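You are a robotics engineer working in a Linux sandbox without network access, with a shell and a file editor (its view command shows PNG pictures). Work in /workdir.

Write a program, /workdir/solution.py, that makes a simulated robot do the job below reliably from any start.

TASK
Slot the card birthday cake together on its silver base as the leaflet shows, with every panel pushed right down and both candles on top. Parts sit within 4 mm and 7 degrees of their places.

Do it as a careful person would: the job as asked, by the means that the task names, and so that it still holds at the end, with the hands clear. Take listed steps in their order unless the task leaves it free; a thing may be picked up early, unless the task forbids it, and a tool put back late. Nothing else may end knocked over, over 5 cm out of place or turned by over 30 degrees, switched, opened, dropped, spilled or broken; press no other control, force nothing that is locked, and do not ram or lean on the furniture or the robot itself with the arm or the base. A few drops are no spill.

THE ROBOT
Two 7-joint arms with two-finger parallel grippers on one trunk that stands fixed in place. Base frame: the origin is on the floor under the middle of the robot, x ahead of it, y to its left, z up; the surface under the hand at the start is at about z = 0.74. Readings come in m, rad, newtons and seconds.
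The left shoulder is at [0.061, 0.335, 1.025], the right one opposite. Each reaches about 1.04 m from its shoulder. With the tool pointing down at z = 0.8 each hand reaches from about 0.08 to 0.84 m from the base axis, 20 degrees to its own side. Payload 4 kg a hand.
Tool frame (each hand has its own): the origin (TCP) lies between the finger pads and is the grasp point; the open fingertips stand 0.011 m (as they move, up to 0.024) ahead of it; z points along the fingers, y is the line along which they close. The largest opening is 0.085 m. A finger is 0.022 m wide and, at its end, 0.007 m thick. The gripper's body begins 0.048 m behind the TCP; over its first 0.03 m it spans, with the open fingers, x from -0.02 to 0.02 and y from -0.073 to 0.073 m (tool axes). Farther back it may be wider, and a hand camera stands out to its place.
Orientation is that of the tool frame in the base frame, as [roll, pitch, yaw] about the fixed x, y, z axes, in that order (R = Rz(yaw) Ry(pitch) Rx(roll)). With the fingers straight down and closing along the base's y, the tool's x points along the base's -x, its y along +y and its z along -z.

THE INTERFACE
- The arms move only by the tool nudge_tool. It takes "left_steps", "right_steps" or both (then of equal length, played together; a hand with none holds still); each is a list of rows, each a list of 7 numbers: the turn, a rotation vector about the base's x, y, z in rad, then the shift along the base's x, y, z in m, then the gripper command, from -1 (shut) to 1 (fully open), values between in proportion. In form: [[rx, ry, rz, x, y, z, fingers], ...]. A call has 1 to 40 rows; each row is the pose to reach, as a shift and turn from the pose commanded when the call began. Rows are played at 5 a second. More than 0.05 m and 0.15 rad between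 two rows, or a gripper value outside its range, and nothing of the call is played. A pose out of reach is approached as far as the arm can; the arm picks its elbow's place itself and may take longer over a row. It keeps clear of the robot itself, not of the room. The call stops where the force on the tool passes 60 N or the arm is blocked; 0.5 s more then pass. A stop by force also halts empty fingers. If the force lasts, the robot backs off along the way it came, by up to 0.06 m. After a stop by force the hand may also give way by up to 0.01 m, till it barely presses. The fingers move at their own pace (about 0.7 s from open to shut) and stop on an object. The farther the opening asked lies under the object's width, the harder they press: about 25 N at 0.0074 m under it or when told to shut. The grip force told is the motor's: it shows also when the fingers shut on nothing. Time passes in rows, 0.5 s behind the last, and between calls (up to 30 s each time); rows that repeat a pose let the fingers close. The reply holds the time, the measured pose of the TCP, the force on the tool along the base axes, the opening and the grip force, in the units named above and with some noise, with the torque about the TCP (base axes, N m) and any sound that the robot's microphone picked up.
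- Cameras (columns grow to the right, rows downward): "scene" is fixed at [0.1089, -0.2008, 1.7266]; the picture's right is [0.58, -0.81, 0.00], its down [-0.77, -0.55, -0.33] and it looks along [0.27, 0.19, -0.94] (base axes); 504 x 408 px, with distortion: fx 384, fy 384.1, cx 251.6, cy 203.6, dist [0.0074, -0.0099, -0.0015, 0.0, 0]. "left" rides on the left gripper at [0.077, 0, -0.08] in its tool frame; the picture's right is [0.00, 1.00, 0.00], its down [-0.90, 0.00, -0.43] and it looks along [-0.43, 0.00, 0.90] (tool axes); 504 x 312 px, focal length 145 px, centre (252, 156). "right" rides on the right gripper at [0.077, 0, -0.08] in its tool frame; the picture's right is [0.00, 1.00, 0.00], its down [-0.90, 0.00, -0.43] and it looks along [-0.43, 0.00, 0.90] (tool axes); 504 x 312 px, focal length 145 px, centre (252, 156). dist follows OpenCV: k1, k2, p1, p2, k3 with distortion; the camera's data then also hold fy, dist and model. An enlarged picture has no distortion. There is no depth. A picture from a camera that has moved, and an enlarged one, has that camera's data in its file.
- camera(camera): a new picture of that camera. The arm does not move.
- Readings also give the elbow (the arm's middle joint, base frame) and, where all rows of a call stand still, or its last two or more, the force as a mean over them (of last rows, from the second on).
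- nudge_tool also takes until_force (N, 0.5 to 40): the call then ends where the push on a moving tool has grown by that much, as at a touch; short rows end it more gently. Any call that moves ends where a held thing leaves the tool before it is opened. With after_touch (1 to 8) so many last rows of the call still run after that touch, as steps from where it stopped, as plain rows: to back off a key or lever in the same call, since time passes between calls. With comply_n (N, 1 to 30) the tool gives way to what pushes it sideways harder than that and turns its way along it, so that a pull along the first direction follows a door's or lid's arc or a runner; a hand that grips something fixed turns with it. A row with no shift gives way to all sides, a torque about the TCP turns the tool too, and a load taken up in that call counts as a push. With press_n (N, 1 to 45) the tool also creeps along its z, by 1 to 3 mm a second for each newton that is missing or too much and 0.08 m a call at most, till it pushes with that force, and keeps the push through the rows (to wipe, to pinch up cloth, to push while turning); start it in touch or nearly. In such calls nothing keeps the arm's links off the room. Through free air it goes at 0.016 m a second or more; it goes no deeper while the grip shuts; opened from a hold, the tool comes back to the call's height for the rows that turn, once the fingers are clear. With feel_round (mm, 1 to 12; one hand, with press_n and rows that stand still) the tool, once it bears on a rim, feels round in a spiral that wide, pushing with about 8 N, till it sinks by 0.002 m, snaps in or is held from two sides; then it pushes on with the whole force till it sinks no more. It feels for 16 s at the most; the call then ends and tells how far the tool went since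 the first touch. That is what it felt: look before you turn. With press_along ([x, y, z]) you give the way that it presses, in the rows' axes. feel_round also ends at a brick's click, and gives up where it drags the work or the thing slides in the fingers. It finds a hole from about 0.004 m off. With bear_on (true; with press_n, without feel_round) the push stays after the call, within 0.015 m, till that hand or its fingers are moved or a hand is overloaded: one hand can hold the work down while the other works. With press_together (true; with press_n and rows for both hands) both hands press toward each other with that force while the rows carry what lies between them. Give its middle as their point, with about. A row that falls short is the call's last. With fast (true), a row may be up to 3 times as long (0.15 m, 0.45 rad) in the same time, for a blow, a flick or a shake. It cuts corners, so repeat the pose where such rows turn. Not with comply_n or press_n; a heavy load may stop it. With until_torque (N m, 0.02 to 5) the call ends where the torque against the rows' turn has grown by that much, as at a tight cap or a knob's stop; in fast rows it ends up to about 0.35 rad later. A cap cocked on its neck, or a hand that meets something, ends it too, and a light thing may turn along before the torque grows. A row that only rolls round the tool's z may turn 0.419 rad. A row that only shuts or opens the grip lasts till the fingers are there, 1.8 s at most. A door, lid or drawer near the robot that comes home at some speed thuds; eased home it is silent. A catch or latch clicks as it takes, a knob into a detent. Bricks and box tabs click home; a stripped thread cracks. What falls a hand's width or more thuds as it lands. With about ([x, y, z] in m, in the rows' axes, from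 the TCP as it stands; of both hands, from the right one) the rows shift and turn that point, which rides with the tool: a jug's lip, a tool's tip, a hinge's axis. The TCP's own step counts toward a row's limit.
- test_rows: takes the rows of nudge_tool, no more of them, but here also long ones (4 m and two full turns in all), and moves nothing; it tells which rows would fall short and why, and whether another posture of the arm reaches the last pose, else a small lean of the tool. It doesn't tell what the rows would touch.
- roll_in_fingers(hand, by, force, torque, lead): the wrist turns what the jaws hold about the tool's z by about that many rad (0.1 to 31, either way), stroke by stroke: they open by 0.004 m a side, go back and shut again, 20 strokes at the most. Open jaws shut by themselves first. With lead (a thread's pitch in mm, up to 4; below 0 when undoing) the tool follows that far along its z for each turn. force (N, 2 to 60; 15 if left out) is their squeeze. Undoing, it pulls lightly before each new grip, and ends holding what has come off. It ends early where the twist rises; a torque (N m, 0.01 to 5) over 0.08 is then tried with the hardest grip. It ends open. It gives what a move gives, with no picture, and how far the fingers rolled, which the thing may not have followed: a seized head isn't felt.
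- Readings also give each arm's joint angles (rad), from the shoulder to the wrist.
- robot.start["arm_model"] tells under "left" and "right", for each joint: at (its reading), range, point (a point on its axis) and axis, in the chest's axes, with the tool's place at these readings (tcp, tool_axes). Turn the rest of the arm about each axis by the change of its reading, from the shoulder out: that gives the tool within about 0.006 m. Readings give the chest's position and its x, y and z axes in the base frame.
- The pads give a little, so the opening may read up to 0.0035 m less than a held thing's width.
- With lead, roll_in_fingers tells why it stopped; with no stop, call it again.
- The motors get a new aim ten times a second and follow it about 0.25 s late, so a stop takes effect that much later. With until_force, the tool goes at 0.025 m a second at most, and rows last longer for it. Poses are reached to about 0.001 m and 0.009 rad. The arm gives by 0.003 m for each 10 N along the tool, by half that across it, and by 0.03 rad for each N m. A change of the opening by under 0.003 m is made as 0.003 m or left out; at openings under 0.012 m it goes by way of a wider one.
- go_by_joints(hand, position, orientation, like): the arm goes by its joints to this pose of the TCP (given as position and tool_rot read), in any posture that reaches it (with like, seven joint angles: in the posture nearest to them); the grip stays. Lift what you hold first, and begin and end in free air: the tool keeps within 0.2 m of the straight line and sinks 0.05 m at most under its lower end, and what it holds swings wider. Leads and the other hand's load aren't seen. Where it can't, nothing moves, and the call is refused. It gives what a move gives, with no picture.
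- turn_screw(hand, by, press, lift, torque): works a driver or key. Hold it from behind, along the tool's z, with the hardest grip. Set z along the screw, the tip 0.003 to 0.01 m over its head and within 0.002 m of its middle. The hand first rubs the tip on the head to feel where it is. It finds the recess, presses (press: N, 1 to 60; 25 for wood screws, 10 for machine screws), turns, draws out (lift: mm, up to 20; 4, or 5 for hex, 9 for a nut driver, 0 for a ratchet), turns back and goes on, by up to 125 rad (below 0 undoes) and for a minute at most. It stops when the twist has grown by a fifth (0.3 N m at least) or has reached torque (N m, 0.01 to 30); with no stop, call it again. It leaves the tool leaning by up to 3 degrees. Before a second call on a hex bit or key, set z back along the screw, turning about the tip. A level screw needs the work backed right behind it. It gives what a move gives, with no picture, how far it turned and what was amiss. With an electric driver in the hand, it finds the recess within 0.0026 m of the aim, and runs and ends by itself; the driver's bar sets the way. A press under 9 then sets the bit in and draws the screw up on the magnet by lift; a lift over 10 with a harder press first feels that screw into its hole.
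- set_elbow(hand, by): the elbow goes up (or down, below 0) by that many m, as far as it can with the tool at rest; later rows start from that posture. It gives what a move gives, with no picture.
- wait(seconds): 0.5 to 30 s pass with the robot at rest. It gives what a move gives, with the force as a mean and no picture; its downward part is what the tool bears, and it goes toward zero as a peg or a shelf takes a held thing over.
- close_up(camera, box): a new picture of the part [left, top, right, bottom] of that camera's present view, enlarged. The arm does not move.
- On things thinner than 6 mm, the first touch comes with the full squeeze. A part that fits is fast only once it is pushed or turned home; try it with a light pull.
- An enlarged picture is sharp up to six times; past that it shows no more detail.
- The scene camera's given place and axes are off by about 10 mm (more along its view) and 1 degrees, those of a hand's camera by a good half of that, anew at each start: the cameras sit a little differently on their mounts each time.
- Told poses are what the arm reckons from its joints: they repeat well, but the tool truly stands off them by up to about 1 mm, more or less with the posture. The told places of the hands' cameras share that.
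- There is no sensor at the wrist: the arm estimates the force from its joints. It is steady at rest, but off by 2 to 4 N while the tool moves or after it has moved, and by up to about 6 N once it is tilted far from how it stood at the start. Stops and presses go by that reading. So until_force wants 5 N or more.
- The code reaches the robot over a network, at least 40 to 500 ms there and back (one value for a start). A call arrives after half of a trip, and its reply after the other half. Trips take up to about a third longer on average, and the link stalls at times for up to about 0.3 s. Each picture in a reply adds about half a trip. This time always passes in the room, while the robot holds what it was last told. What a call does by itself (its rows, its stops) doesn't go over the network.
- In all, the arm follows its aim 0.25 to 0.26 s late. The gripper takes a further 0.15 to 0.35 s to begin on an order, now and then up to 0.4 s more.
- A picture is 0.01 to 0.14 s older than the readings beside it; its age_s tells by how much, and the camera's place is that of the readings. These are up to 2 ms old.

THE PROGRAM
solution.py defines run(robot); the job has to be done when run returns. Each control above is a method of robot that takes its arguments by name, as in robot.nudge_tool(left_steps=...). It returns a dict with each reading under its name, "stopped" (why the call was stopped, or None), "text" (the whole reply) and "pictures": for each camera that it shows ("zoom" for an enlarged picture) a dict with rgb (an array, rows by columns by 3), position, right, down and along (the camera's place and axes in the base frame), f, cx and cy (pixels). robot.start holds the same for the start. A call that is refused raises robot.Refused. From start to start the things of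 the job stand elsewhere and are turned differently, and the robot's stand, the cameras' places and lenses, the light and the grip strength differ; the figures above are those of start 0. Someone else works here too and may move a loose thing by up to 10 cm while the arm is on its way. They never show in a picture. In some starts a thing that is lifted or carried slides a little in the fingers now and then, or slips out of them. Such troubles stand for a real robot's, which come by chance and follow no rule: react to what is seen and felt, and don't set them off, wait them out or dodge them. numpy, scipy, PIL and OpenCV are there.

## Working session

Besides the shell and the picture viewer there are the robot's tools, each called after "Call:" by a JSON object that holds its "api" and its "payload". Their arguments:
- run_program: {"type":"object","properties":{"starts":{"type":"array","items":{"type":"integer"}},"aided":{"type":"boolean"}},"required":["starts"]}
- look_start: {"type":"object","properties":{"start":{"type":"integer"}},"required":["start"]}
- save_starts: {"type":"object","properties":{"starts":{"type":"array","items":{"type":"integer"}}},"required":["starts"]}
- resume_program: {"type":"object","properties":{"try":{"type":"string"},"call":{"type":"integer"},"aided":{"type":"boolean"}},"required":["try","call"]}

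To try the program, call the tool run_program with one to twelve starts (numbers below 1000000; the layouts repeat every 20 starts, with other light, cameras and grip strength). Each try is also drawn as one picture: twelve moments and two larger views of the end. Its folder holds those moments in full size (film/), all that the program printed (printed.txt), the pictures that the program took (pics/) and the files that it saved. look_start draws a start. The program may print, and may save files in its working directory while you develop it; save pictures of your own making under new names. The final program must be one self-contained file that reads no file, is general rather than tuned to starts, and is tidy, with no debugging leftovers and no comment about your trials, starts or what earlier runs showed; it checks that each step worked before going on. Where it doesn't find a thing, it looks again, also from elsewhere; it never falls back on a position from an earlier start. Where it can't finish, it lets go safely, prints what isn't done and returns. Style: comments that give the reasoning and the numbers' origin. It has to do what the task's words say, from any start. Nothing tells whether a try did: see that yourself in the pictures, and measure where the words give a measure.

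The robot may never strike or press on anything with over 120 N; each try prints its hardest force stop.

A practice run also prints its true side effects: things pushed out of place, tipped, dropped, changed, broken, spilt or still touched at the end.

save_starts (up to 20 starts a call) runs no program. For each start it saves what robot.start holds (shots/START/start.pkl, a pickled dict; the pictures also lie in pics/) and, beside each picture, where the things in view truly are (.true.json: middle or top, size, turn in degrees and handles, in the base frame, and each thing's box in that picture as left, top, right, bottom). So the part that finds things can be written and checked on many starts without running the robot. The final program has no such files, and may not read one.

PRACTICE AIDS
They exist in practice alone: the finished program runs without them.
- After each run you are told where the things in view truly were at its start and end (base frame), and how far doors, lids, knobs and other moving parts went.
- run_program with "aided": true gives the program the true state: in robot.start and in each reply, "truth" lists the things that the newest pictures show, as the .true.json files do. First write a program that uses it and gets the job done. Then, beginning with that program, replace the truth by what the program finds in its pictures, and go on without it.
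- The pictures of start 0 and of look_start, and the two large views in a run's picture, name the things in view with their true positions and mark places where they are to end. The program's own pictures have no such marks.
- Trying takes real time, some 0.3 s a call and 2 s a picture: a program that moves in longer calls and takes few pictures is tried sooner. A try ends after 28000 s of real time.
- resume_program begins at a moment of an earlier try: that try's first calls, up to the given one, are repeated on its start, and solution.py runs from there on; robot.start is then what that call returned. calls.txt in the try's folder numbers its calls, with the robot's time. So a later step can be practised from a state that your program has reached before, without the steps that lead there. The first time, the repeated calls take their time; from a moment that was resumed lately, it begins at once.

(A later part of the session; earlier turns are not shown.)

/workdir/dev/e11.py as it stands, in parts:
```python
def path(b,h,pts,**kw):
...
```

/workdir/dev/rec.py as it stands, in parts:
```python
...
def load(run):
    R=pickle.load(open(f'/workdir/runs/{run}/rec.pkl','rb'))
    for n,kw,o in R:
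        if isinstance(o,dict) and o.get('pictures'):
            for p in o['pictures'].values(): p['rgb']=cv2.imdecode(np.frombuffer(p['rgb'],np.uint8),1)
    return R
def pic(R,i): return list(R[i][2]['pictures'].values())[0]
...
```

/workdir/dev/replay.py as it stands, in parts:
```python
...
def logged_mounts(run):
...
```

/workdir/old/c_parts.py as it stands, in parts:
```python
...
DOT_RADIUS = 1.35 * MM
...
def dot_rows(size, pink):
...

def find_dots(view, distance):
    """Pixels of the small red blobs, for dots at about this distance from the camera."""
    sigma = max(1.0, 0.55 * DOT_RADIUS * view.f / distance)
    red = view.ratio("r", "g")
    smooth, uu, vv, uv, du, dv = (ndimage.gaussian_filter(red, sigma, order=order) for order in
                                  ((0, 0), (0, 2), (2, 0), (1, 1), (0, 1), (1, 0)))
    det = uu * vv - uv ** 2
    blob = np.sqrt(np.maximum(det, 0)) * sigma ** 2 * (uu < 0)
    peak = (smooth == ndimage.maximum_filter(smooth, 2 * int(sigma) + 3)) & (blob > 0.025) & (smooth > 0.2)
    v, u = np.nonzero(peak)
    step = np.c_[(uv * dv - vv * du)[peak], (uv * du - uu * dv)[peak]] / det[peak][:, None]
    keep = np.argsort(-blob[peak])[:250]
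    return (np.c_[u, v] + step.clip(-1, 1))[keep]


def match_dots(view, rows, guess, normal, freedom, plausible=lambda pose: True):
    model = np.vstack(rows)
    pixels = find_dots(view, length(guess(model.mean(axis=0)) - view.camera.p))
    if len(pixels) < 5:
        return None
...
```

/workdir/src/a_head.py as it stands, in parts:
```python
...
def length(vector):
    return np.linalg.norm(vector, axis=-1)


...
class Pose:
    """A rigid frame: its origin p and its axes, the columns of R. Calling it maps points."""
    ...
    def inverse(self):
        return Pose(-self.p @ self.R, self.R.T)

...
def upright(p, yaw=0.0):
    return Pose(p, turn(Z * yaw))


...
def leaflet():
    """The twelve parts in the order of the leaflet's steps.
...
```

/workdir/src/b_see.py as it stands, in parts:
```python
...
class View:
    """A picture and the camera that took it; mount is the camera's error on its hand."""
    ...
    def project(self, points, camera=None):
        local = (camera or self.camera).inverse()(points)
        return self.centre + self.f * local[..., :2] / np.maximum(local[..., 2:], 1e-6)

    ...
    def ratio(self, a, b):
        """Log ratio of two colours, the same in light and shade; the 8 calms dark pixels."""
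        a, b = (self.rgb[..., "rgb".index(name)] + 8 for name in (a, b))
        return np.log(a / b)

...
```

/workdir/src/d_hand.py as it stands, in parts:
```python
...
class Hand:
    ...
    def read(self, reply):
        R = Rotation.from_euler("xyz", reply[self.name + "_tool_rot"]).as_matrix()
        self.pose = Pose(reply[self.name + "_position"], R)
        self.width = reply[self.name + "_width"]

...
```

```bash
cd /workdir && cat dev/wrap.py dev/lib0.py dev/e12.py dev/summ.py dev/rec.py dev/replay.py
```

```text
# ======== dev wrapper ========
import pickle as _pk, traceback as _tb, time as _time, functools as _ft
_LOG=open('log.txt','w'); _REC=[]; _ST={'truth':[], 'clock':0,'last':None}
def _log(*a):
    print('%6.1f'%_ST['clock'],*a,file=_LOG,flush=True)
def _pack(o):
    o=dict(o)
    if o.get('pictures'):
        o['pictures']={k:{**p,'rgb':cv2.imencode('.png',p['rgb'])[1].tobytes()} for k,p in o['pictures'].items()}
    return o
class _Rec:
    def __init__(s,r):
        s._r=r; s.start=r.start; s.Refused=r.Refused; _REC.append(('start',{},_pack(r.start))); _ST['truth']=r.start.get('truth',[])
    def __getattr__(s,n):
        def f(**kw):
            try: o=getattr(s._r,n)(**kw)
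            except s.Refused as e:
                _REC.append((n,kw,str(e))); _log('REFUSED',n,e); raise
            _REC.append((n,kw,_pack(o)))
            if 'truth' in o: _ST['truth']=o['truth']
            if 'clock' in o: _ST['clock']=o['clock']
            if 'left_position' in o: _ST['last']=o
            if o.get('stopped') and 'until_force' not in kw: _log('STOP #%d'%(len(_REC)-1),o['stopped'])
            for l in o['text'].split('\n'):
                if 'out of reach' in l or 'sound' in l.lower() or 'thud' in l: _log('TEXT #%d'%(len(_REC)-1),l[:200])
            return o
        return f
def _r(v,k=1): return np.round(np.array(v)*1e3,k).tolist()
def _terr(name,c):
    T=[t for t in _ST['truth'] if name in t['name']]
    if not T: return ''
    t=min(T,key=lambda t:length(t['centre']-c)); return 'err %s tyaw %s ttilt %s'%(_r(c-t['centre']),t['yaw'],t['tilt'])
def _after(owner,name,say):
    f=owner[name] if isinstance(owner,dict) else getattr(owner,name)
    @_ft.wraps(f)
    def g(*a,**k):
        t=_time.process_time(); r=f(*a,**k)
        try: _log('#%d'%(len(_REC)-1),name,say(r,*a,**k),'(%.1fs)'%(_time.process_time()-t) if _time.process_time()-t>1 else '')
        except Exception as e: _log(name,'logfail',repr(e))
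        return r
    if isinstance(owner,dict): owner[name]=g
    else: setattr(owner,name,g)
def _mid(part,pose): return pose(Z*(part.height-part.tab)/2)
_G=globals()
_after(_G,'fit_mount',lambda r,s,b:'mount %s base %s yaw %.4f good %.2f n %s %s'%(_r(r[0].p),_r(r[1].p),r[1].yaw,np.mean(abs(r[2])<.5),[len(e.points) for e in s],_terr('slotted',r[1].p-Z*.006)))
_after(_G,'track_base',lambda r,v,b,s:r and 'moved %s yaw %.2f %s'%(_r((r.p-b.p)[:2],2),np.degrees(r.yaw),_terr('slotted',r.p-Z*.006)))
_after(_G,'survey',lambda r,v,b,p:'%s %s'%(p.name,[(_r(q.p[:2]-b.p[:2],0),round(np.degrees(q.yaw))) for q in r]))
_after(_G,'match_standing',lambda r,v,p,g:r and 'from guess %s yaw %.1f %s'%(_r(r.p-g.p),np.degrees(r.yaw),_terr(p.name[:9],_mid(p,r))))
_after(_G,'match_held',lambda r,v,p,g:r and 'from guess %s tilt %.1f %s'%(_r(_mid(p,r)-_mid(p,g)),np.degrees(turn_between(g.R,r.R)@g.R[:,1]),_terr(p.name[:9],_mid(p,r))))
_after(Hand,'push',lambda r,h,t,step=0,**k:'short %.1f lat %s F %s %s'%(r*1e3,_r((t.inverse()*h.pose).p[:2],2),_ST['last'][h.name+'_ft_force'],'stop' if _REC[-1][2]['stopped'] else ''))
for _n in ('lower','press_down','add'):
    if hasattr(Job,_n): _after(Job,_n,lambda r,j,*a,**k:'%s %s'%(getattr(a[0],'name',''),_r(r) if isinstance(r,float) else r))
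_after(Hand,'unwind',lambda r,h,p:'%s off %s q %s'%(h.name,_r(h.pose.p-p),_ST['last'][h.name+'_joint angles']))
_init=Trouble.__init__
def _tinit(s,*a): _log('TROUBLE #%d'%(len(_REC)-1),*a); _init(s,*a)
Trouble.__init__=_tinit
_run=run
def run(robot):
    try: _run(_Rec(robot))
    finally:
        _pk.dump(_REC,open('rec.pkl','wb')); _LOG.flush()
import numpy as np, cv2, pickle, json
from scipy.spatial.transform import Rotation as Rot

def rpy(r): return Rot.from_euler('xyz', r).as_matrix()
DOWN = rpy([np.pi,0,np.pi])
def Rz(a): return Rot.from_rotvec([0,0,a]).as_matrix()
def Ry(a): return Rot.from_rotvec([0,a,0]).as_matrix()
def Rx(a): return Rot.from_rotvec([a,0,0]).as_matrix()
def gw(w): return 2*w/0.085-1
def ori(yaw,lean=0,roll=0): return Rz(yaw)@Ry(-lean)@Rx(roll)@DOWN
PI=np.pi
class Bot:
    def __init__(s, robot):
        s.r=robot; s.last=robot.start
        s.p={h:np.array(robot.start[h+'_position'],float) for h in('left','right')}
        s.R={h:rpy(robot.start[h+'_tool_rot']) for h in('left','right')}
        s.g={h:(1. if robot.start[h+'_width']>0.08 else -1 if robot.start[h+'_grasp_force']>10 else gw(robot.start[h+'_width'])) for h in ('left','right')}
        s.n=0; s.v=True
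    def move(s,h,p=None,R=None,g=None,step=0.04,rs=0.12,hold=1,**kw):
        p=s.p[h] if p is None else np.array(p,float); R=s.R[h] if R is None else R
        g=s.g[h] if g is None else g
        d=p-s.p[h]; w=Rot.from_matrix(R@s.R[h].T).as_rotvec()
        n=int(max(1,np.ceil(np.linalg.norm(d)/step),np.ceil(np.linalg.norm(w)/rs)))
        rows=[[*(w*k/n),*(d*k/n),g] for k in range(1,n+1)]
        rows+=[rows[-1]]*hold
        rows=[[float(v) for v in r] for r in rows]
        o=s.r.nudge_tool(**{h+'_steps':rows},**kw)
        s.p[h]=p; s.R[h]=R; s.g[h]=g; s.last=o
        short=[l for l in o['text'].split('\n') if 'out of reach' in l]
        if o['stopped'] or short:
            print('STOP',o['stopped'],short); s.p[h]=np.array(o[h+'_position']); s.R[h]=rpy(o[h+'_tool_rot'])
        if s.v: print(h,'->',np.round(p,4),o[h+'_position'],o[h+'_tool_rot'],o[h+'_ft_force'],o[h+'_width'],o['clock'])
        return o
    def state(s): return {k:v for k,v in s.last.items() if k!='pictures'}
    def shot(s,cam,name,box=None):
        if box is None: o=s.r.camera(camera=cam); pic=o['pictures'][cam]
        else: o=s.r.close_up(camera=cam,box=box); pic=o['pictures']['zoom']
        pic=dict(pic); pic['state']={k:v for k,v in o.items() if k!='pictures'}; pic['cam']=cam
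        pickle.dump(pic,open(name+'.pkl','wb'))
        cv2.imwrite(name+'.png',pic['rgb'][:,:,::-1])
        return pic

def proj(pic,P):
    d=np.atleast_2d(P)-pic['position']
    z=d@pic['along']
    return np.c_[pic['cx']+pic['f']*(d@pic['right'])/z, pic['cy']+pic['f']*(d@pic['down'])/z]
def campic(b,h):
    p=np.array(b.last[h+'_position']);R=rpy(b.last[h+'_tool_rot'])
    return dict(position=p+R@[0.077,0,-0.08],right=R@[0,1,0],down=R@[-0.9025,0,-0.4307],along=R@[-0.4307,0,0.9025],f=144.6,cx=252,cy=156)
def boxat(b,h,P,zoom):
    u,v=proj(campic(b,h),P)[0]; w=252/zoom; hh=156/zoom
    u=np.clip(u,w,504-w); v=np.clip(v,hh,312-hh)
    return [float(u-w),float(v-hh),float(u+w),float(v+hh)]
def run(robot):
    b=Bot(robot); b.v=False
    T=lambda: b.last['truth']
    c=np.array([t['centre'] for t in T() if t['name'].startswith('tall pink')][0])
    p=np.array([c[0],c[1],1.0])
    o=robot.go_by_joints(hand='left',position=p.tolist(),orientation=Rot.from_matrix(ori(PI/2)).as_euler('xyz').tolist(),like=[0,0.3,0,1.6,0,1.3,1.57]); b.last=o; b.p['left']=p; b.R['left']=ori(PI/2)
    f=open('log.txt','w')
    def rel():
        t=[t for t in T() if t['name'].startswith('tall pink')]
        return (np.round((np.array(t[0]['centre'])-b.last['left_position'])*1e3).tolist(),t[0]['tilt']) if t else None
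    def mv(tag,p=None,**k):
        o=b.move('left',p,**k); r=rel()
        print(o['clock'],tag,r,o['left_width'],o['left_grasp_force'],o['stopped'],file=f,flush=True)
        return o['left_width']>0.001
    for cycle in range(14):
        c=np.array([t['centre'] for t in T() if t['name'].startswith('tall pink')][0])
        if [t['tilt'] for t in T() if t['name'].startswith('tall pink')][0]>10 or abs(c[2]-.798)>.004: print('fell',file=f); return
        g=np.r_[c[:2],0.847-0.034+0.024]
        mv('over',g+[0,0,.06],g=gw(0.022)); mv('down',g); mv('shut',g=-1,hold=0)
        ok=True
        for tag,d in [('lift',[0,0,.02]),('up',[0,0,.11]),('out',[0,-.15,.11]),('stay',[0,-.15,.11]),('back',[0,0,.11]),('low',[0,0,.03])]:
            ok=mv(tag,g+d,hold=5 if tag=='stay' else 1,step=0.01 if tag=='lift' else .045)
            if not ok: break
        if ok:
            t=np.array([t['centre'] for t in T() if t['name'].startswith('tall pink')][0])
            mv('put',np.array(b.last['left_position'])+c-t+[0,0,.001],step=0.008)
        mv('open',g=gw(0.022),hold=0); mv('clear',g+[0,0,.06])
"""Summary of dev runs: python dev/summ.py 014"""
import sys,glob,re,pickle,numpy as np
for d in sorted(glob.glob(f'/workdir/runs/{sys.argv[1]}_start*'),key=lambda d:int(d.split('start')[1])):
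    L=open(d+'/log.txt').read().split('\n'); R=pickle.load(open(d+'/rec.pkl','rb'))
    O=[o for n,k,o in R if isinstance(o,dict) and 'left_elbow' in o]
    By=[float(re.search(r'base \[([-\d.]+), ([-\d.]+)',l).group(2))/1e3 for l in L if 'fit_mount' in l]
    taps=[];n=0
    for l in L:
        if ' push ' in l: n+=1
        if 'track_base' in l: n=0
        if ' lower ' in l: taps.append('%d:%s'%(n//2,l.split('lower')[1].split()[0]))
    print('==',d.split('/')[-1],'t=%d'%O[-1]['clock'],open(d+'/printed.txt').read().strip()[-150:].replace('\n',' | '))
    print('   taps',' '.join(taps),'| relbow-By %.2f q4max %.2f'%(min(o['right_elbow'][1] for o in O[3:])-(By or [0])[0],max(max(o['left_joint angles'][3],o['right_joint angles'][3]) for o in O)))
    for l in L:
        m=re.search(r'match_held from guess \[(.*?)\] tilt (\S+)',l)
        big=m and (max(abs(float(v)) for v in m.group(1).split(','))>2 or abs(float(m.group(2)))>1)
        e=re.search(r'err \[(.*?)\]',l); bad=e and max(abs(float(v)) for v in e.group(1).split(','))>2
        if big or bad or re.search('TROUBLE|STOP|TEXT|REFUSED|press_down|logfail|(match_\\w+|track_base) None',l): print('  ',l[:170])
import pickle,cv2,numpy as np
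def load(run):
    R=pickle.load(open(f'/workdir/runs/{run}/rec.pkl','rb'))
    for n,kw,o in R:
        if isinstance(o,dict) and o.get('pictures'):
            for p in o['pictures'].values(): p['rgb']=cv2.imdecode(np.frombuffer(p['rgb'],np.uint8),1)
    return R
def pic(R,i): return list(R[i][2]['pictures'].values())[0]
def bgr(R,i): return pic(R,i)['rgb'][:,:,::-1].copy()
"""Re-run the current sources against a recorded try (replies are taken in order)."""
import sys,glob,os; sys.path.insert(0,'/workdir/dev')
from rec import *
SRC=''.join(open(f).read() for f in sorted(glob.glob('/workdir/src/*.py')))
def logged_mounts(run):
    G={'__name__':'sol'}; import types; m=types.ModuleType('sol'); sys.modules['sol']=m; exec(SRC,m.__dict__); S=m
    R=load(run); M={}; B={}
    zs=[i for i,(n,kw,o) in enumerate(R) if n=='close_up']
    T=[t for t in R[0][2]['truth'] if 'slotted' in t['name']][0]['centre'] if 'truth' in R[0][2] else None
    for h in('left','right'):
        ids=[i for i in zs if R[i][1]['camera']==h][:4]
        near=S.Pose([*R[ids[0]-1][2][h+'_position'][:2],.762])
        es=[S.empty_base_edges(S.View(pic(R,i)),near)[1] for i in ids]
        M[h],B[h],_=S.fit_mount(es,near)
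    return S,R,M,B
```

```bash
cd /workdir && cat dev/t7.py dev/sheet.py && ls runs && ls runs/014_start25 && python dev/summ.py 014
```

```text
import sys; sys.path.insert(0,'dev')
from replay import *; from sheet import sheet
ims=[]
for run,i in (('014_start25',137),('014_start11',139),('014_start24',None)):
    S,R,M,B=logged_mounts(run)
    if i is None: i=[int(l.split('#')[1].split()[0]) for l in open(f'runs/{run}/log.txt') if 'match_standing' in l][5]
    part=S.leaflet()[5]; v=S.View(pic(R,i),M['right'])
    c=[t['centre'] for t in R[i-1][2]['truth'] if 'tall cream' in t['name']][0]
    g=S.upright([c[0],c[1],.75],S.QUARTER); model=np.vstack(S.dot_rows(part))
    d=S.length(g(model.mean(0))-v.camera.p); px=S.find_dots(v,d); print(len(px),0.55*S.DOT_RADIUS*v.f/d)
    im=cv2.resize(bgr(R,i),None,fx=2,fy=2,interpolation=cv2.INTER_CUBIC)
    for u in px: cv2.circle(im,tuple(np.round(u*2+.5).astype(int)),7,(0,255,0),1)
    for u in v.project(g(model)+[.001,0,0]): cv2.circle(im,tuple(np.round(u*2+.5).astype(int)),11,(255,0,0),1)
    ims.append(im[:450]); ims.append(np.dstack([cv2.resize(np.clip(v.ratio('r','g')*255,0,255).astype(np.uint8),None,fx=1,fy=1)]*3))
sheet(ims,'view/a.png',W=1512)
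import cv2,numpy as np
def sheet(ims,out,W=1500,labels=None):
    rows=[];row=[];w=0
    for i,im in enumerate(ims):
        im=im.copy()
        if labels: cv2.putText(im,labels[i],(3,14),0,0.5,(0,255,255),1)
        if w+im.shape[1]>W and row: rows.append(row);row=[];w=0
        row.append(im);w+=im.shape[1]
    rows.append(row); R=[]
    for row in rows:
        h=max(i.shape[0] for i in row); r=np.hstack([np.pad(i,((0,h-i.shape[0]),(0,0),(0,0))) for i in row]); R.append(np.pad(r,((0,0),(0,max(0,W-r.shape[1])),(0,0)))[:,:W])
    cv2.imwrite(out,np.vstack(R))
002_start1
003_start1
004_start1
005_start1
006_start1
007_start1
008_start1
009_start1
010_start0
010_start2
010_start3
010_start4
010_start5
010_start6
011_start5
012_start11
012_start12
012_start5
012_start7
013_start12
013_start5
013_start7
014_start11
014_start2
014_start24
014_start25
014_start27
014_start28
014_start30
014_start34
calls.txt
film
film.png
log.txt
pics
printed.txt
rec.pkl
solution.py
== 014_start2 t=234 pink panel, low pink panel, low pink panel, tall cream panel, medium cream panel, medium cream panel, low cream panel, low cream panel, candle, candle
   taps 2:3.0 8:-0.1 | relbow-By -0.35 q4max 2.03
     98.8 #51 press_down tall pink panel -1.1 
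    183.3 STOP #96 stopped in row 11 (left hand): the held thing left the tool; the commanded pose is now the measured one
    183.3 TEXT #96 heard: thud
    183.3 TROUBLE #96 it slipped out of the fingers
    191.5 #100 match_standing None 
    195.3 #102 match_standing None 
    198.0 #104 match_standing None 
    208.8 #111 match_standing None 
    212.5 #113 match_standing None 
    215.3 #115 match_standing None 
    225.7 #122 match_standing None 
    229.5 #124 match_standing None 
    232.2 #126 match_standing None 
    234.5 TROUBLE #128 it was not found standing on the board
== 014_start11 t=339  not found standing on the board. | Not done: tall cream panel, medium cream panel, medium cream panel, low cream panel, low cream panel, candle, candle
   taps 1:0.1 2:0.5 1:0.2 1:0.1 1:0.8 | relbow-By -0.29 q4max 2.33
    284.0 #139 match_standing None 
    286.9 #141 match_standing None 
    289.9 #143 match_standing None 
    292.9 #145 match_standing None 
    295.9 #147 match_standing None 
    305.4 #154 match_standing None 
    308.4 #156 match_standing None 
    311.4 #158 match_standing None 
    314.3 #160 match_standing None 
    317.3 #162 match_standing None 
    327.6 #169 match_standing None 
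    330.5 #171 match_standing None 
    333.5 #173 match_standing None 
    336.2 #175 match_standing None 
    339.1 #177 match_standing None 
    339.1 TROUBLE #177 it was not found standing on the board
== 014_start24 t=469 The cake is built.
   taps 1:2.2 2:-0.2 3:-0.2 1:-0.2 1:0.3 1:0.6 1:0.7 1:1.0 1:1.1 1:0.8 3:1.2 1:1.0 | relbow-By -0.41 q4max 2.43
     82.4 #49 press_down tall pink panel -0.0 
    106.6 #60 match_held from guess [-0.4, -0.2, -6.9] tilt -0.1 err [-0.6, 0.8, -0.6] tyaw -180.0 ttilt 0 
    186.1 #108 match_held from guess [-0.1, 0.2, -5.7] tilt 0.0 err [-0.7, 1.0, -0.4] tyaw 180.0 ttilt 0 
== 014_start25 t=278  not found standing on the board. | Not done: tall cream panel, medium cream panel, medium cream panel, low cream panel, low cream panel, candle, candle
   taps 1:0.1 1:-0.1 1:0.0 1:0.3 1:-0.1 | relbow-By -0.34 q4max 2.44
    235.2 #137 match_standing None 
    237.3 #139 match_standing None 
    239.5 #141 match_standing None 
    241.7 #143 match_standing None 
    243.9 #145 match_standing None 
    250.8 #152 match_standing None 
    253.0 #154 match_standing None 
    255.2 #156 match_standing None 
    257.3 #158 match_standing None 
    259.6 #160 match_standing None 
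    264.6 #164 match_standing None 
    270.3 #169 match_standing None 
    272.5 #171 match_standing None 
    274.6 #173 match_standing None 
    276.6 #175 match_standing None 
    278.8 #177 match_standing None 
    278.8 TROUBLE #177 it was not found standing on the board
== 014_start27 t=506 The cake is built.
   taps 5:0.3 10:inf 1:0.4 4:0.1 3:0.1 1:0.5 1:-0.6 1:-0.6 1:-0.6 1:-0.1 1:-0.5 1:-1.0 1:-1.0 | relbow-By -0.37 q4max 2.11
     69.4 #38 track_base moved [2.1, 1.05] yaw 0.25 err [2.4, 0.6, 0.2] tyaw -90.0 ttilt 0 
    115.1 #67 track_base moved [0.44, -0.26] yaw 0.30 err [2.4, 0.7, 0.2] tyaw -90.0 ttilt 0 
    144.3 #91 match_held from guess [0.1, -2.1, 0.3] tilt -0.1 err [0.6, -0.5, 1.0] tyaw 180.0 ttilt 0 
    147.5 #93 track_base moved [0.63, 0.02] yaw 0.25 err [2.7, 0.4, 0.2] tyaw -90.0 ttilt 0 
    225.9 #141 track_base moved [0.79, -0.22] yaw 0.52 err [2.1, 0.7, 0.2] tyaw -90.0 ttilt 0 
    263.8 #164 match_held from guess [-0.7, -2.1, 0.1] tilt -0.1 err [-0.2, -1.3, 0.9] tyaw -180.0 ttilt 0 
    400.0 #248 match_held from guess [1.3, 0.8, -0.0] tilt -0.0 err [2.3, 1.2, -0.4] tyaw 0.0 ttilt 0 
    430.6 #268 match_held from guess [1.2, 0.3, -0.3] tilt -0.1 err [2.1, 0.4, -0.2] tyaw 0.0 ttilt 0 
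    461.6 #288 match_held from guess [2.9, 0.0, -0.5] tilt 0.3 err [1.4, 0.3, -0.2] tyaw -180.0 ttilt 0 
    490.2 #308 match_held from guess [2.6, 0.0, -0.5] tilt -0.1 err [1.4, 0.4, -0.5] tyaw -180.0 ttilt 0 
== 014_start28 t=543 The cake is built.
   taps 1:0.1 1:0.3 1:0.1 1:2.3 1:0.0 1:-0.8 1:2.0 1:-0.8 1:-1.2 1:-0.9 4:-1.3 7:-0.7 | relbow-By -0.37 q4max 2.10
    144.8 STOP #76 stopped in row 4 (left hand): the held thing left the tool; the commanded pose is now the measured one
    144.8 TROUBLE #76 it slipped out of the fingers
    167.0 #87 match_held from guess [-0.3, -1.0, 0.1] tilt -0.1 err [-1.2, -2.3, 1.6] tyaw 180.0 ttilt 0 
    225.4 #121 press_down low pink panel -1.2 
    256.5 #136 track_base moved [-0.1, -0.5] yaw -0.72 err [0.3, -2.2, 1.1] tyaw -90.0 ttilt 0 
    348.5 #188 press_down medium cream panel -2.1 
== 014_start30 t=299 ing on the board. | Not done: low pink panel, tall cream panel, medium cream panel, medium cream panel, low cream panel, low cream panel, candle, candle
   taps 1:0.1 1:-0.1 1:-0.8 1:-0.4 | relbow-By -0.33 q4max 2.09
    199.5 STOP #97 stopped in row 4 (left hand): the held thing left the tool; the commanded pose is now the measured one
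    199.5 TROUBLE #97 it slipped out of the fingers
    265.1 STOP #128 stopped in row 8 (left hand): the held thing left the tool; the commanded pose is now the measured one
    265.1 TEXT #128 heard: thud
    265.1 TROUBLE #128 it slipped out of the fingers
    274.6 #133 match_standing None 
    286.9 #140 match_standing None 
    297.0 #147 match_standing None 
    299.7 TROUBLE #149 it was not found standing on the board
== 014_start34 t=494 The cake is built.
   taps 10:-0.1 1:-0.1 1:0.1 1:-0.3 1:0.0 1:-0.1 1:-0.1 1:-0.3 1:0.1 1:-0.1 2:-0.6 1:-0.6 | relbow-By -0.37 q4max 2.44
```

```bash
cd /workdir && python dev/t7.py; nproc
```

```text
40 1.4313852424404911
63 1.4665551304165312
58 1.4886809581680798
2
```

View /workdir/view/a.png

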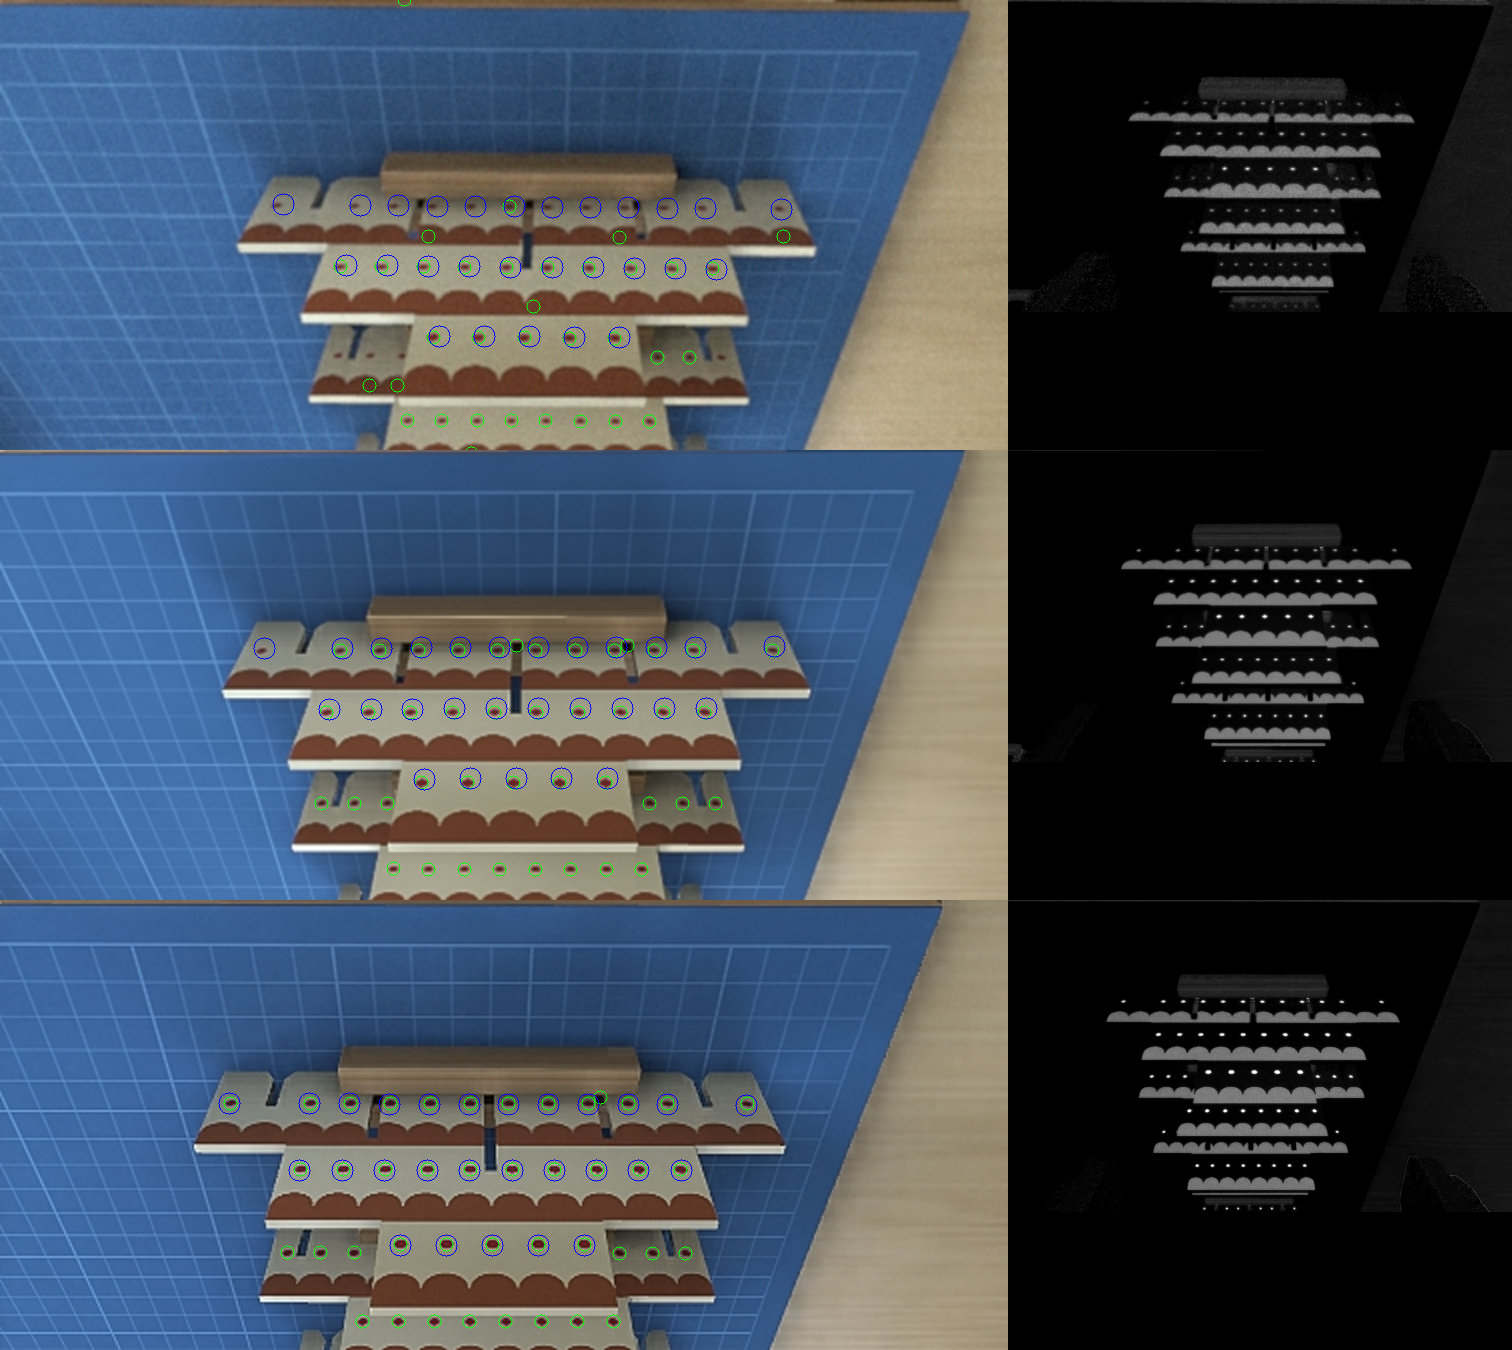

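```bash
cd /workdir && cat > dev/t8.py <<'EOF'
import sys; sys.path.insert(0,'dev')
from replay import *; from sheet import sheet
from scipy import ndimage
for run,i in (('014_start25',137),('014_start11',139),('014_start24',None)):
    S,R,M,B=logged_mounts(run)
    if i is None: i=[int(l.split('#')[1].split()[0]) for l in open(f'runs/{run}/log.txt') if 'match_standing' in l][5]
    part=S.leaflet()[5]; v=S.View(pic(R,i),M['right'])
    c=[t['centre'] for t in R[i-1][2]['truth'] if 'tall cream' in t['name']][0]
    g=S.upright([c[0],c[1],.75],S.QUARTER); model=np.vstack(S.dot_rows(part))
    d=S.length(g(model.mean(0))-v.camera.p)
    for name,ch in (('r/g',v.ratio('r','g')),('-logg',-np.log(v.rgb[...,1]+8))):
      for k in (0.55,0.75):
        sigma=k*S.DOT_RADIUS*v.f/d
        red,uu,vv,uv,du,dv=(ndimage.gaussian_filter(ch,sigma,order=o) for o in ((0,0),(0,2),(2,0),(1,1),(0,1),(1,0)))
        det=uu*vv-uv**2; blob=np.sqrt(np.maximum(det,0))*sigma**2*(uu<0)
        peak=(blob==ndimage.maximum_filter(blob,5))&(blob>0.003)
        pv,pu=np.nonzero(peak); P=np.c_[pu,pv]; b=blob[peak]
        px=v.project(g(model)+[.001,0,0]); D=S.length(px[:,None]-P); isdot=D.min(0)<3.5
        best=np.array([b[D[j]<3.5].max() if (D[j]<3.5).any() else 0 for j in range(len(px))])
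        print(run,name,k,'dots',(best*1e3).round().astype(int).tolist(),'rank of weakest',(b>best.min()).sum(),'others pct',[int(np.sort(b[~isdot])[::-1][n]*1e3) for n in (30,60,100,200) if n<(~isdot).sum()])
EOF
python dev/t8.py
```

```text
014_start25 r/g 0.55 dots [73, 67, 59, 60, 67, 75, 78, 76, 68, 64, 66, 72, 130, 114, 125, 135, 152, 134, 127, 122, 125, 111, 185, 167, 172, 193, 201] rank of weakest 71 others pct [73, 51, 46, 35]
014_start25 r/g 0.75 dots [63, 61, 50, 47, 56, 60, 66, 64, 56, 56, 61, 65, 116, 102, 114, 124, 140, 120, 111, 106, 110, 100, 171, 158, 161, 175, 179] rank of weakest 149 others pct [75, 58, 50, 33]
014_start25 -logg 0.55 dots [166, 151, 136, 130, 154, 160, 168, 172, 151, 153, 143, 157, 239, 215, 230, 237, 254, 238, 239, 228, 223, 203, 294, 277, 288, 298, 322] rank of weakest 83 others pct [181, 120, 100, 82]
014_start25 -logg 0.75 dots [133, 126, 116, 87, 125, 128, 142, 143, 101, 123, 119, 130, 207, 184, 198, 209, 227, 203, 200, 193, 192, 176, 273, 259, 269, 272, 288] rank of weakest 204 others pct [152, 125, 109, 79]
014_start11 r/g 0.55 dots [111, 109, 115, 119, 117, 114, 122, 115, 118, 121, 119, 119, 208, 195, 199, 204, 217, 200, 200, 196, 191, 191, 254, 252, 254, 255, 250] rank of weakest 55 others pct [106, 56, 46, 37]
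014_start11 r/g 0.75 dots [95, 93, 93, 88, 94, 90, 97, 92, 90, 97, 100, 100, 186, 171, 174, 177, 190, 173, 173, 170, 167, 166, 233, 232, 233, 232, 230] rank of weakest 70 others pct [112, 67, 52, 34]
014_start11 -logg 0.55 dots [230, 221, 237, 239, 243, 235, 250, 235, 234, 249, 237, 245, 328, 320, 324, 331, 347, 332, 325, 324, 317, 319, 383, 381, 382, 382, 378] rank of weakest 70 others pct [253, 160, 113, 94]
014_start11 -logg 0.75 dots [182, 169, 179, 142, 185, 177, 195, 179, 134, 190, 181, 189, 288, 271, 273, 279, 296, 276, 272, 272, 267, 268, 354, 351, 353, 350, 349] rank of weakest 105 others pct [210, 155, 118, 88]
014_start24 r/g 0.55 dots [196, 196, 213, 208, 219, 229, 218, 222, 231, 233, 231, 213, 290, 286, 285, 284, 276, 268, 266, 269, 265, 276, 280, 286, 282, 280, 279] rank of weakest 50 others pct [113, 63, 51, 38]
014_start24 r/g 0.75 dots [164, 163, 174, 160, 179, 184, 178, 181, 180, 189, 192, 176, 267, 253, 252, 251, 254, 242, 237, 239, 237, 244, 288, 293, 289, 292, 290] rank of weakest 50 others pct [120, 71, 57, 36]
014_start24 -logg 0.55 dots [337, 344, 369, 333, 380, 390, 381, 382, 406, 400, 403, 387, 425, 435, 444, 439, 413, 418, 423, 423, 419, 432, 400, 403, 394, 395, 389] rank of weakest 54 others pct [318, 176, 130, 105]
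014_start24 -logg 0.75 dots [270, 270, 295, 234, 305, 308, 304, 304, 268, 313, 313, 303, 388, 380, 385, 384, 376, 367, 367, 369, 368, 373, 419, 424, 415, 422, 415] rank of weakest 62 others pct [270, 158, 129, 90]
```

```bash
cd /workdir && cat > dev/capture.py <<'EOF'
"""Replay recorded tries with their own solution.py and store the arguments of the vision calls: python dev/capture.py 014"""
import sys,glob,os,types,pickle,numpy as np
sys.path.insert(0,'/workdir/dev')
from rec import *
os.makedirs('/workdir/cases',exist_ok=True); os.chdir('/tmp')
for d in sorted(glob.glob(f'/workdir/runs/{sys.argv[1]}_start*')):
    run=d.split('/')[-1]
    if os.path.exists(f'/workdir/cases/{run}.pkl') or not os.path.exists(d+'/rec.pkl'): continue
    R=load(run); src=open(d+'/solution.py').read().split('# ======== dev wrapper')[0]
    m=types.ModuleType('sol'); sys.modules['sol']=m; exec(src,m.__dict__)
    class Fake:
        class Refused(Exception): pass
        start=R[0][2]; i=0
        def __getattr__(s,n):
            def f(**kw):
                s.i+=1
                assert R[s.i][0]==n,(s.i,R[s.i][0],n)
                if isinstance(R[s.i][2],str): raise s.Refused(R[s.i][2])
                return R[s.i][2]
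            return f
    fake=Fake(); C=[]
    P=lambda p: p and (p.p,p.R)
    def hook(name):
        f=getattr(m,name)
        def g(view,part,guess):
            r=f(view,part,guess)
            C.append(dict(fn=name,i=fake.i,mount=P(view.told.inverse()*view.camera),part=part.name,guess=P(guess),res=P(r))); return r
        setattr(m,name,g)
    hook('match_standing'); hook('match_held')
    try: m.run(fake)
    except (AssertionError,IndexError) as e: print('diverged',run,e)
    pickle.dump(C,open(f'/workdir/cases/{run}.pkl','wb')); print(run,len(C))
EOF
cat > dev/regress.py <<'EOF'
"""Current vision on the captured calls; prints where it differs."""
import sys,glob,os,types,pickle,numpy as np,time
sys.path.insert(0,'/workdir/dev')
from rec import *
S=types.ModuleType('sol'); sys.modules['sol']=S
exec(''.join(open(f).read() for f in sorted(glob.glob('/workdir/src/*.py'))),S.__dict__)
if __name__=='__main__':
  parts={p.name:p for p in S.leaflet()}; n=0; D=[]; T=[]
  for f in sorted(glob.glob('/workdir/cases/%s*.pkl'%(sys.argv[1] if len(sys.argv)>1 else ''))):
    run=os.path.basename(f)[:-4]; R=load(run)
    for c in pickle.load(open(f,'rb')):
        v=S.View(pic(R,c['i']),S.Pose(*c['mount'])); t=time.time()
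        r=getattr(S,c['fn'])(v,parts[c['part']],S.Pose(*c['guess'])); n+=1; T.append(time.time()-t)
        if (r is None)!=(c['res'] is None): print(run,c['i'],c['fn'],c['part'],'was',c['res'] is not None,'now',r is not None)
        elif r is not None:
            d=(r.p-c['res'][0])*1e3; D.append(np.linalg.norm(d))
            if D[-1]>0.5: print(run,c['i'],c['fn'],c['part'],'moved',d.round(1))
  print(n,'cases; median move %.3f; time max %.1f mean %.2f'%(np.median(D),max(T),np.mean(T)))
EOF
python dev/capture.py 014; python dev/capture.py 013
python - <<'EOF'
import re
p='/workdir/src/c_parts.py'; s=open(p).read()
old=s[s.index('def find_dots'):s.index('def match_panel')]
new='''def find_dots(view, distance):
    """Pixels of small red blobs (by the Hessian's determinant), for dots at this distance.

    A dot answers with 0.06 even when it is blurred and seen aslant. The red over green of the
    card is about 0 or more, that of the board's grid, which has the dots' pitch, under -0.3.
    """
    sigma = max(1.0, 0.55 * DOT_RADIUS * view.f / distance)
    red, uu, vv, uv, du, dv = (ndimage.gaussian_filter(view.ratio("r", "g"), sigma, order=order)
                               for order in ((0, 0), (0, 2), (2, 0), (1, 1), (0, 1), (1, 0)))
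    det = uu * vv - uv ** 2
    blob = np.sqrt(np.maximum(det, 0)) * sigma ** 2 * (uu < 0)
    peak = (blob == ndimage.maximum_filter(blob, 2 * int(sigma) + 3)) & (blob > 0.03) & (red > -0.1)
    v, u = np.nonzero(peak)
    to_summit = np.c_[(uv * dv - vv * du)[peak], (uv * du - uu * dv)[peak]] / det[peak][:, None]
    order = np.argsort(-blob[peak])
    return (np.c_[u, v] + to_summit)[order[length(to_summit[order]) < 1.2][:200]]


'''
open(p,'w').write(s.replace(old,new))
EOF
python dev/regress.py
```

```text
Stopped: it was not found standing on the board.
Not done: tall cream panel, medium cream panel, medium cream panel, low cream panel, low cream panel, candle, candle
014_start11 25
Stopped: it was not found standing on the board.
Not done: medium pink panel, low pink panel, low pink panel, tall cream panel, medium cream panel, medium cream panel, low cream panel, low cream panel, candle, candle
014_start2 14
The cake is built.
014_start24 24
Stopped: it was not found standing on the board.
Not done: tall cream panel, medium cream panel, medium cream panel, low cream panel, low cream panel, candle, candle
014_start25 26
The cake is built.
014_start27 25
The cake is built.
014_start28 25
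Stopped: it was not found standing on the board.
Not done: low pink panel, tall cream panel, medium cream panel, medium cream panel, low cream panel, low cream panel, candle, candle
014_start30 13
The cake is built.
014_start34 24
The cake is built.
013_start12 31
Stopped: the left hand did not get there: out of reach.
Not done: low pink panel, low pink panel, tall cream panel, medium cream panel, medium cream panel, low cream panel, low cream panel, candle, candle
013_start5 7
Stopped: it would not go into its place.
Not done: low pink panel, low pink panel, tall cream panel, medium cream panel, medium cream panel, low cream panel, low cream panel, candle, candle
013_start7 11
013_start12 301 match_standing candle moved [2.4 0.  0. ]
013_start12 322 match_standing candle moved [ 2.4 -0.   0. ]
014_start11 139 match_standing tall cream panel was False now True
014_start11 154 match_standing tall cream panel was False now True
014_start11 169 match_standing tall cream panel was False now True
014_start25 137 match_standing tall cream panel was False now True
014_start25 152 match_standing tall cream panel was False now True
014_start25 169 match_standing tall cream panel was False now True
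225 cases; median move 0.000; time max 0.2 mean 0.11
```

Call:
{"api": "run_program", "payload": {"starts": [2,30,11,24], "aided": true}}

```text
start 2: the program ran to its end; ended at 81 s after 49 calls; force stops 0; side effects: none; picture: runs/015_start2/film.png
truly, at the start (base frame, m): low pink card panel middle [0.328, 0.305, 0.771], turned -90.0 degrees; medium pink card panel middle [0.497, 0.305, 0.785], turned -90.0 degrees; tall pink card panel middle [0.553, 0.305, 0.798], turned -90.0 degrees; medium pink card panel middle [0.441, 0.305, 0.785], turned -90.0 degrees; low pink card panel middle [0.384, 0.305, 0.771], turned -90.0 degrees; low cream card panel middle [0.384, -0.275, 0.767], turned -90.0 degrees; medium cream card panel middle [0.44, -0.275, 0.781], turned -90.0 degrees; tall cream card panel middle [0.552, -0.275, 0.794], turned -90.0 degrees; medium cream card panel middle [0.496, -0.275, 0.781], turned -90.0 degrees; low cream card panel middle [0.328, -0.275, 0.767], turned -90.0 degrees; card candle middle [0.325, 0.055, 0.777], turned -90.0 degrees; card candle middle [0.325, -0.025, 0.777], turned -90.0 degrees; slotted silver base middle [0.465, 0.015, 0.756], turned -90.0 degrees; blue project board middle [0.44, 0.015, 0.751], turned -90.0 degrees; birthday cake leaflet middle [0.751, -0.096, 0.873], turned -83.0 degrees
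truly, at the end (base frame, m): low pink card panel middle [0.328, 0.305, 0.771], turned -90.0 degrees; medium pink card panel middle [0.497, 0.305, 0.785], turned -90.0 degrees; tall pink card panel middle [0.612, 0.306, 0.749], turned -90.0 degrees; medium pink card panel middle [0.441, 0.305, 0.785], turned -90.0 degrees; low pink card panel middle [0.384, 0.305, 0.771], turned -90.0 degrees; low cream card panel middle [0.384, -0.275, 0.767], turned -90.0 degrees; medium cream card panel middle [0.44, -0.275, 0.781], turned -90.0 degrees; tall cream card panel middle [0.552, -0.275, 0.794], turned -90.0 degrees; medium cream card panel middle [0.496, -0.275, 0.781], turned -90.0 degrees; low cream card panel middle [0.328, -0.275, 0.767], turned -90.0 degrees; card candle middle [0.325, 0.055, 0.777], turned -90.0 degrees; card candle middle [0.325, -0.025, 0.777], turned -90.0 degrees; slotted silver base middle [0.465, 0.015, 0.756], turned -90.0 degrees; blue project board middle [0.44, 0.015, 0.751], turned -90.0 degrees; birthday cake leaflet middle [0.751, -0.096, 0.873], turned -83.0 degrees; pack of backing boards middle [0.6, 0.705, 0.749], turned -2.0 degrees

start 30: the program ran to its end; ended at 142 s after 85 calls; force stops 0; side effects: none; picture: runs/015_start30/film.png
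truly, at the start (base frame, m): low pink card panel middle [0.428, 0.255, 0.771], turned -90.0 degrees; medium pink card panel middle [0.597, 0.255, 0.785], turned -90.0 degrees; tall pink card panel middle [0.653, 0.255, 0.798], turned -90.0 degrees; medium pink card panel middle [0.541, 0.255, 0.785], turned -90.0 degrees; low pink card panel middle [0.484, 0.255, 0.771], turned -90.0 degrees; low cream card panel middle [0.484, -0.325, 0.767], turned -90.0 degrees; medium cream card panel middle [0.54, -0.325, 0.781], turned -90.0 degrees; tall cream card panel middle [0.652, -0.325, 0.794], turned -90.0 degrees; medium cream card panel middle [0.596, -0.325, 0.781], turned -90.0 degrees; low cream card panel middle [0.428, -0.325, 0.767], turned -90.0 degrees; card candle middle [0.425, 0.005, 0.777], turned -90.0 degrees; card candle middle [0.425, -0.075, 0.777], turned -90.0 degrees; slotted silver base middle [0.565, -0.035, 0.756], turned -90.0 degrees; blue project board middle [0.54, -0.035, 0.751], turned -90.0 degrees
truly, at the end (base frame, m): low pink card panel middle [0.428, 0.255, 0.771], turned -90.0 degrees; medium pink card panel middle [0.595, 0.255, 0.785], turned -90.0 degrees; tall pink card panel middle [0.62, 0.253, 0.796], turned -90.0 degrees; medium pink card panel middle [0.541, 0.255, 0.785], turned -90.0 degrees; low pink card panel middle [0.484, 0.255, 0.771], turned -90.0 degrees; low cream card panel middle [0.484, -0.325, 0.767], turned -90.0 degrees; medium cream card panel middle [0.54, -0.325, 0.781], turned -90.0 degrees; tall cream card panel middle [0.652, -0.325, 0.794], turned -90.0 degrees; medium cream card panel middle [0.596, -0.325, 0.781], turned -90.0 degrees; low cream card panel middle [0.428, -0.325, 0.767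], turned -90.0 degrees; card candle middle [0.425, 0.005, 0.777], turned -90.0 degrees; card candle middle [0.425, -0.075, 0.777], turned -90.0 degrees; slotted silver base middle [0.565, -0.035, 0.756], turned -90.0 degrees; blue project board middle [0.54, -0.035, 0.751], turned -90.0 degrees; birthday cake leaflet middle [0.859, -0.118, 0.873], turned -78.0 degrees; pack of backing boards middle [0.7, 0.655, 0.749], turned -2.0 degrees

start 11: the program ran to its end; ended at 26 s after 13 calls; force stops 0; side effects: none; picture: runs/015_start11/film.png
truly, at the start (base frame, m): low pink card panel middle [0.328, 0.205, 0.771], turned -90.0 degrees; medium pink card panel middle [0.497, 0.205, 0.785], turned -90.0 degrees; tall pink card panel middle [0.553, 0.205, 0.798], turned -90.0 degrees; medium pink card panel middle [0.441, 0.205, 0.785], turned -90.0 degrees; low pink card panel middle [0.384, 0.205, 0.771], turned -90.0 degrees; low cream card panel middle [0.384, -0.375, 0.767], turned -90.0 degrees; medium cream card panel middle [0.44, -0.375, 0.781], turned -90.0 degrees; tall cream card panel middle [0.552, -0.375, 0.794], turned -90.0 degrees; medium cream card panel middle [0.496, -0.375, 0.781], turned -90.0 degrees; low cream card panel middle [0.328, -0.375, 0.767], turned -90.0 degrees; card candle middle [0.325, -0.045, 0.777], turned -90.0 degrees; card candle middle [0.325, -0.125, 0.777], turned -90.0 degrees; slotted silver base middle [0.465, -0.085, 0.756], turned -90.0 degrees; blue project board middle [0.44, -0.085, 0.751], turned -90.0 degrees; birthday cake leaflet middle [0.765, -0.023, 0.873], turned -76.0 degrees
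truly, at the end (base frame, m): low pink card panel middle [0.328, 0.205, 0.771], turned -90.0 degrees; medium pink card panel middle [0.495, 0.205, 0.785], turned -90.0 degrees; tall pink card panel middle [0.52, 0.205, 0.796], turned -90.0 degrees; medium pink card panel middle [0.441, 0.205, 0.785], turned -90.0 degrees; low pink card panel middle [0.384, 0.205, 0.771], turned -90.0 degrees; low cream card panel middle [0.384, -0.375, 0.767], turned -90.0 degrees; medium cream card panel middle [0.44, -0.375, 0.781], turned -90.0 degrees; tall cream card panel middle [0.552, -0.375, 0.794], turned -90.0 degrees; medium cream card panel middle [0.496, -0.375, 0.781], turned -90.0 degrees; low cream card panel middle [0.328, -0.375, 0.767], turned -90.0 degrees; card candle middle [0.325, -0.045, 0.777], turned -90.0 degrees; card candle middle [0.325, -0.125, 0.777], turned -90.0 degrees; birthday cake leaflet middle [0.765, -0.023, 0.873], turned -76.0 degrees; slotted silver base middle [0.465, -0.085, 0.756], turned -90.0 degrees; blue project board middle [0.44, -0.085, 0.751], turned -90.0 degrees; pack of backing boards middle [0.6, 0.605, 0.749], turned -2.0 degrees

start 24: the program ran to its end; ended at 21 s after 13 calls; force stops 0; side effects: none; picture: runs/015_start24/film.png
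truly, at the start (base frame, m): low pink card panel middle [0.278, 0.355, 0.771], turned -90.0 degrees; medium pink card panel middle [0.447, 0.355, 0.785], turned -90.0 degrees; tall pink card panel middle [0.503, 0.355, 0.798], turned -90.0 degrees; medium pink card panel middle [0.391, 0.355, 0.785], turned -90.0 degrees; low pink card panel middle [0.334, 0.355, 0.771], turned -90.0 degrees; low cream card panel middle [0.334, -0.225, 0.767], turned -90.0 degrees; medium cream card panel middle [0.39, -0.225, 0.781], turned -90.0 degrees; tall cream card panel middle [0.502, -0.225, 0.794], turned -90.0 degrees; medium cream card panel middle [0.446, -0.225, 0.781], turned -90.0 degrees; low cream card panel middle [0.278, -0.225, 0.767], turned -90.0 degrees; card candle middle [0.275, 0.105, 0.777], turned -90.0 degrees; card candle middle [0.275, 0.025, 0.777], turned -90.0 degrees; birthday cake leaflet middle [0.684, 0.133, 0.873], turned -90.0 degrees; slotted silver base middle [0.415, 0.065, 0.756], turned -90.0 degrees; blue project board middle [0.39, 0.065, 0.751], turned -90.0 degrees
truly, at the end (base frame, m): low pink card panel middle [0.278, 0.355, 0.771], turned -90.0 degrees; medium pink card panel middle [0.447, 0.355, 0.785], turned -90.0 degrees; tall pink card panel middle [0.541, 0.351, 0.755], turned -101.0 degrees; medium pink card panel middle [0.391, 0.355, 0.785], turned -90.0 degrees; low pink card panel middle [0.334, 0.355, 0.771], turned -90.0 degrees; low cream card panel middle [0.334, -0.225, 0.767], turned -90.0 degrees; medium cream card panel middle [0.39, -0.225, 0.781], turned -90.0 degrees; tall cream card panel middle [0.502, -0.225, 0.794], turned -90.0 degrees; medium cream card panel middle [0.446, -0.225, 0.781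], turned -90.0 degrees; low cream card panel middle [0.278, -0.225, 0.767], turned -90.0 degrees; card candle middle [0.275, 0.105, 0.777], turned -90.0 degrees; card candle middle [0.275, 0.025, 0.777], turned -90.0 degrees; birthday cake leaflet middle [0.684, 0.133, 0.873], turned -90.0 degrees; slotted silver base middle [0.415, 0.065, 0.756], turned -90.0 degrees; blue project board middle [0.39, 0.065, 0.751], turned -90.0 degrees; pack of backing boards middle [0.55, 0.755, 0.749], turned -2.0 degrees
```

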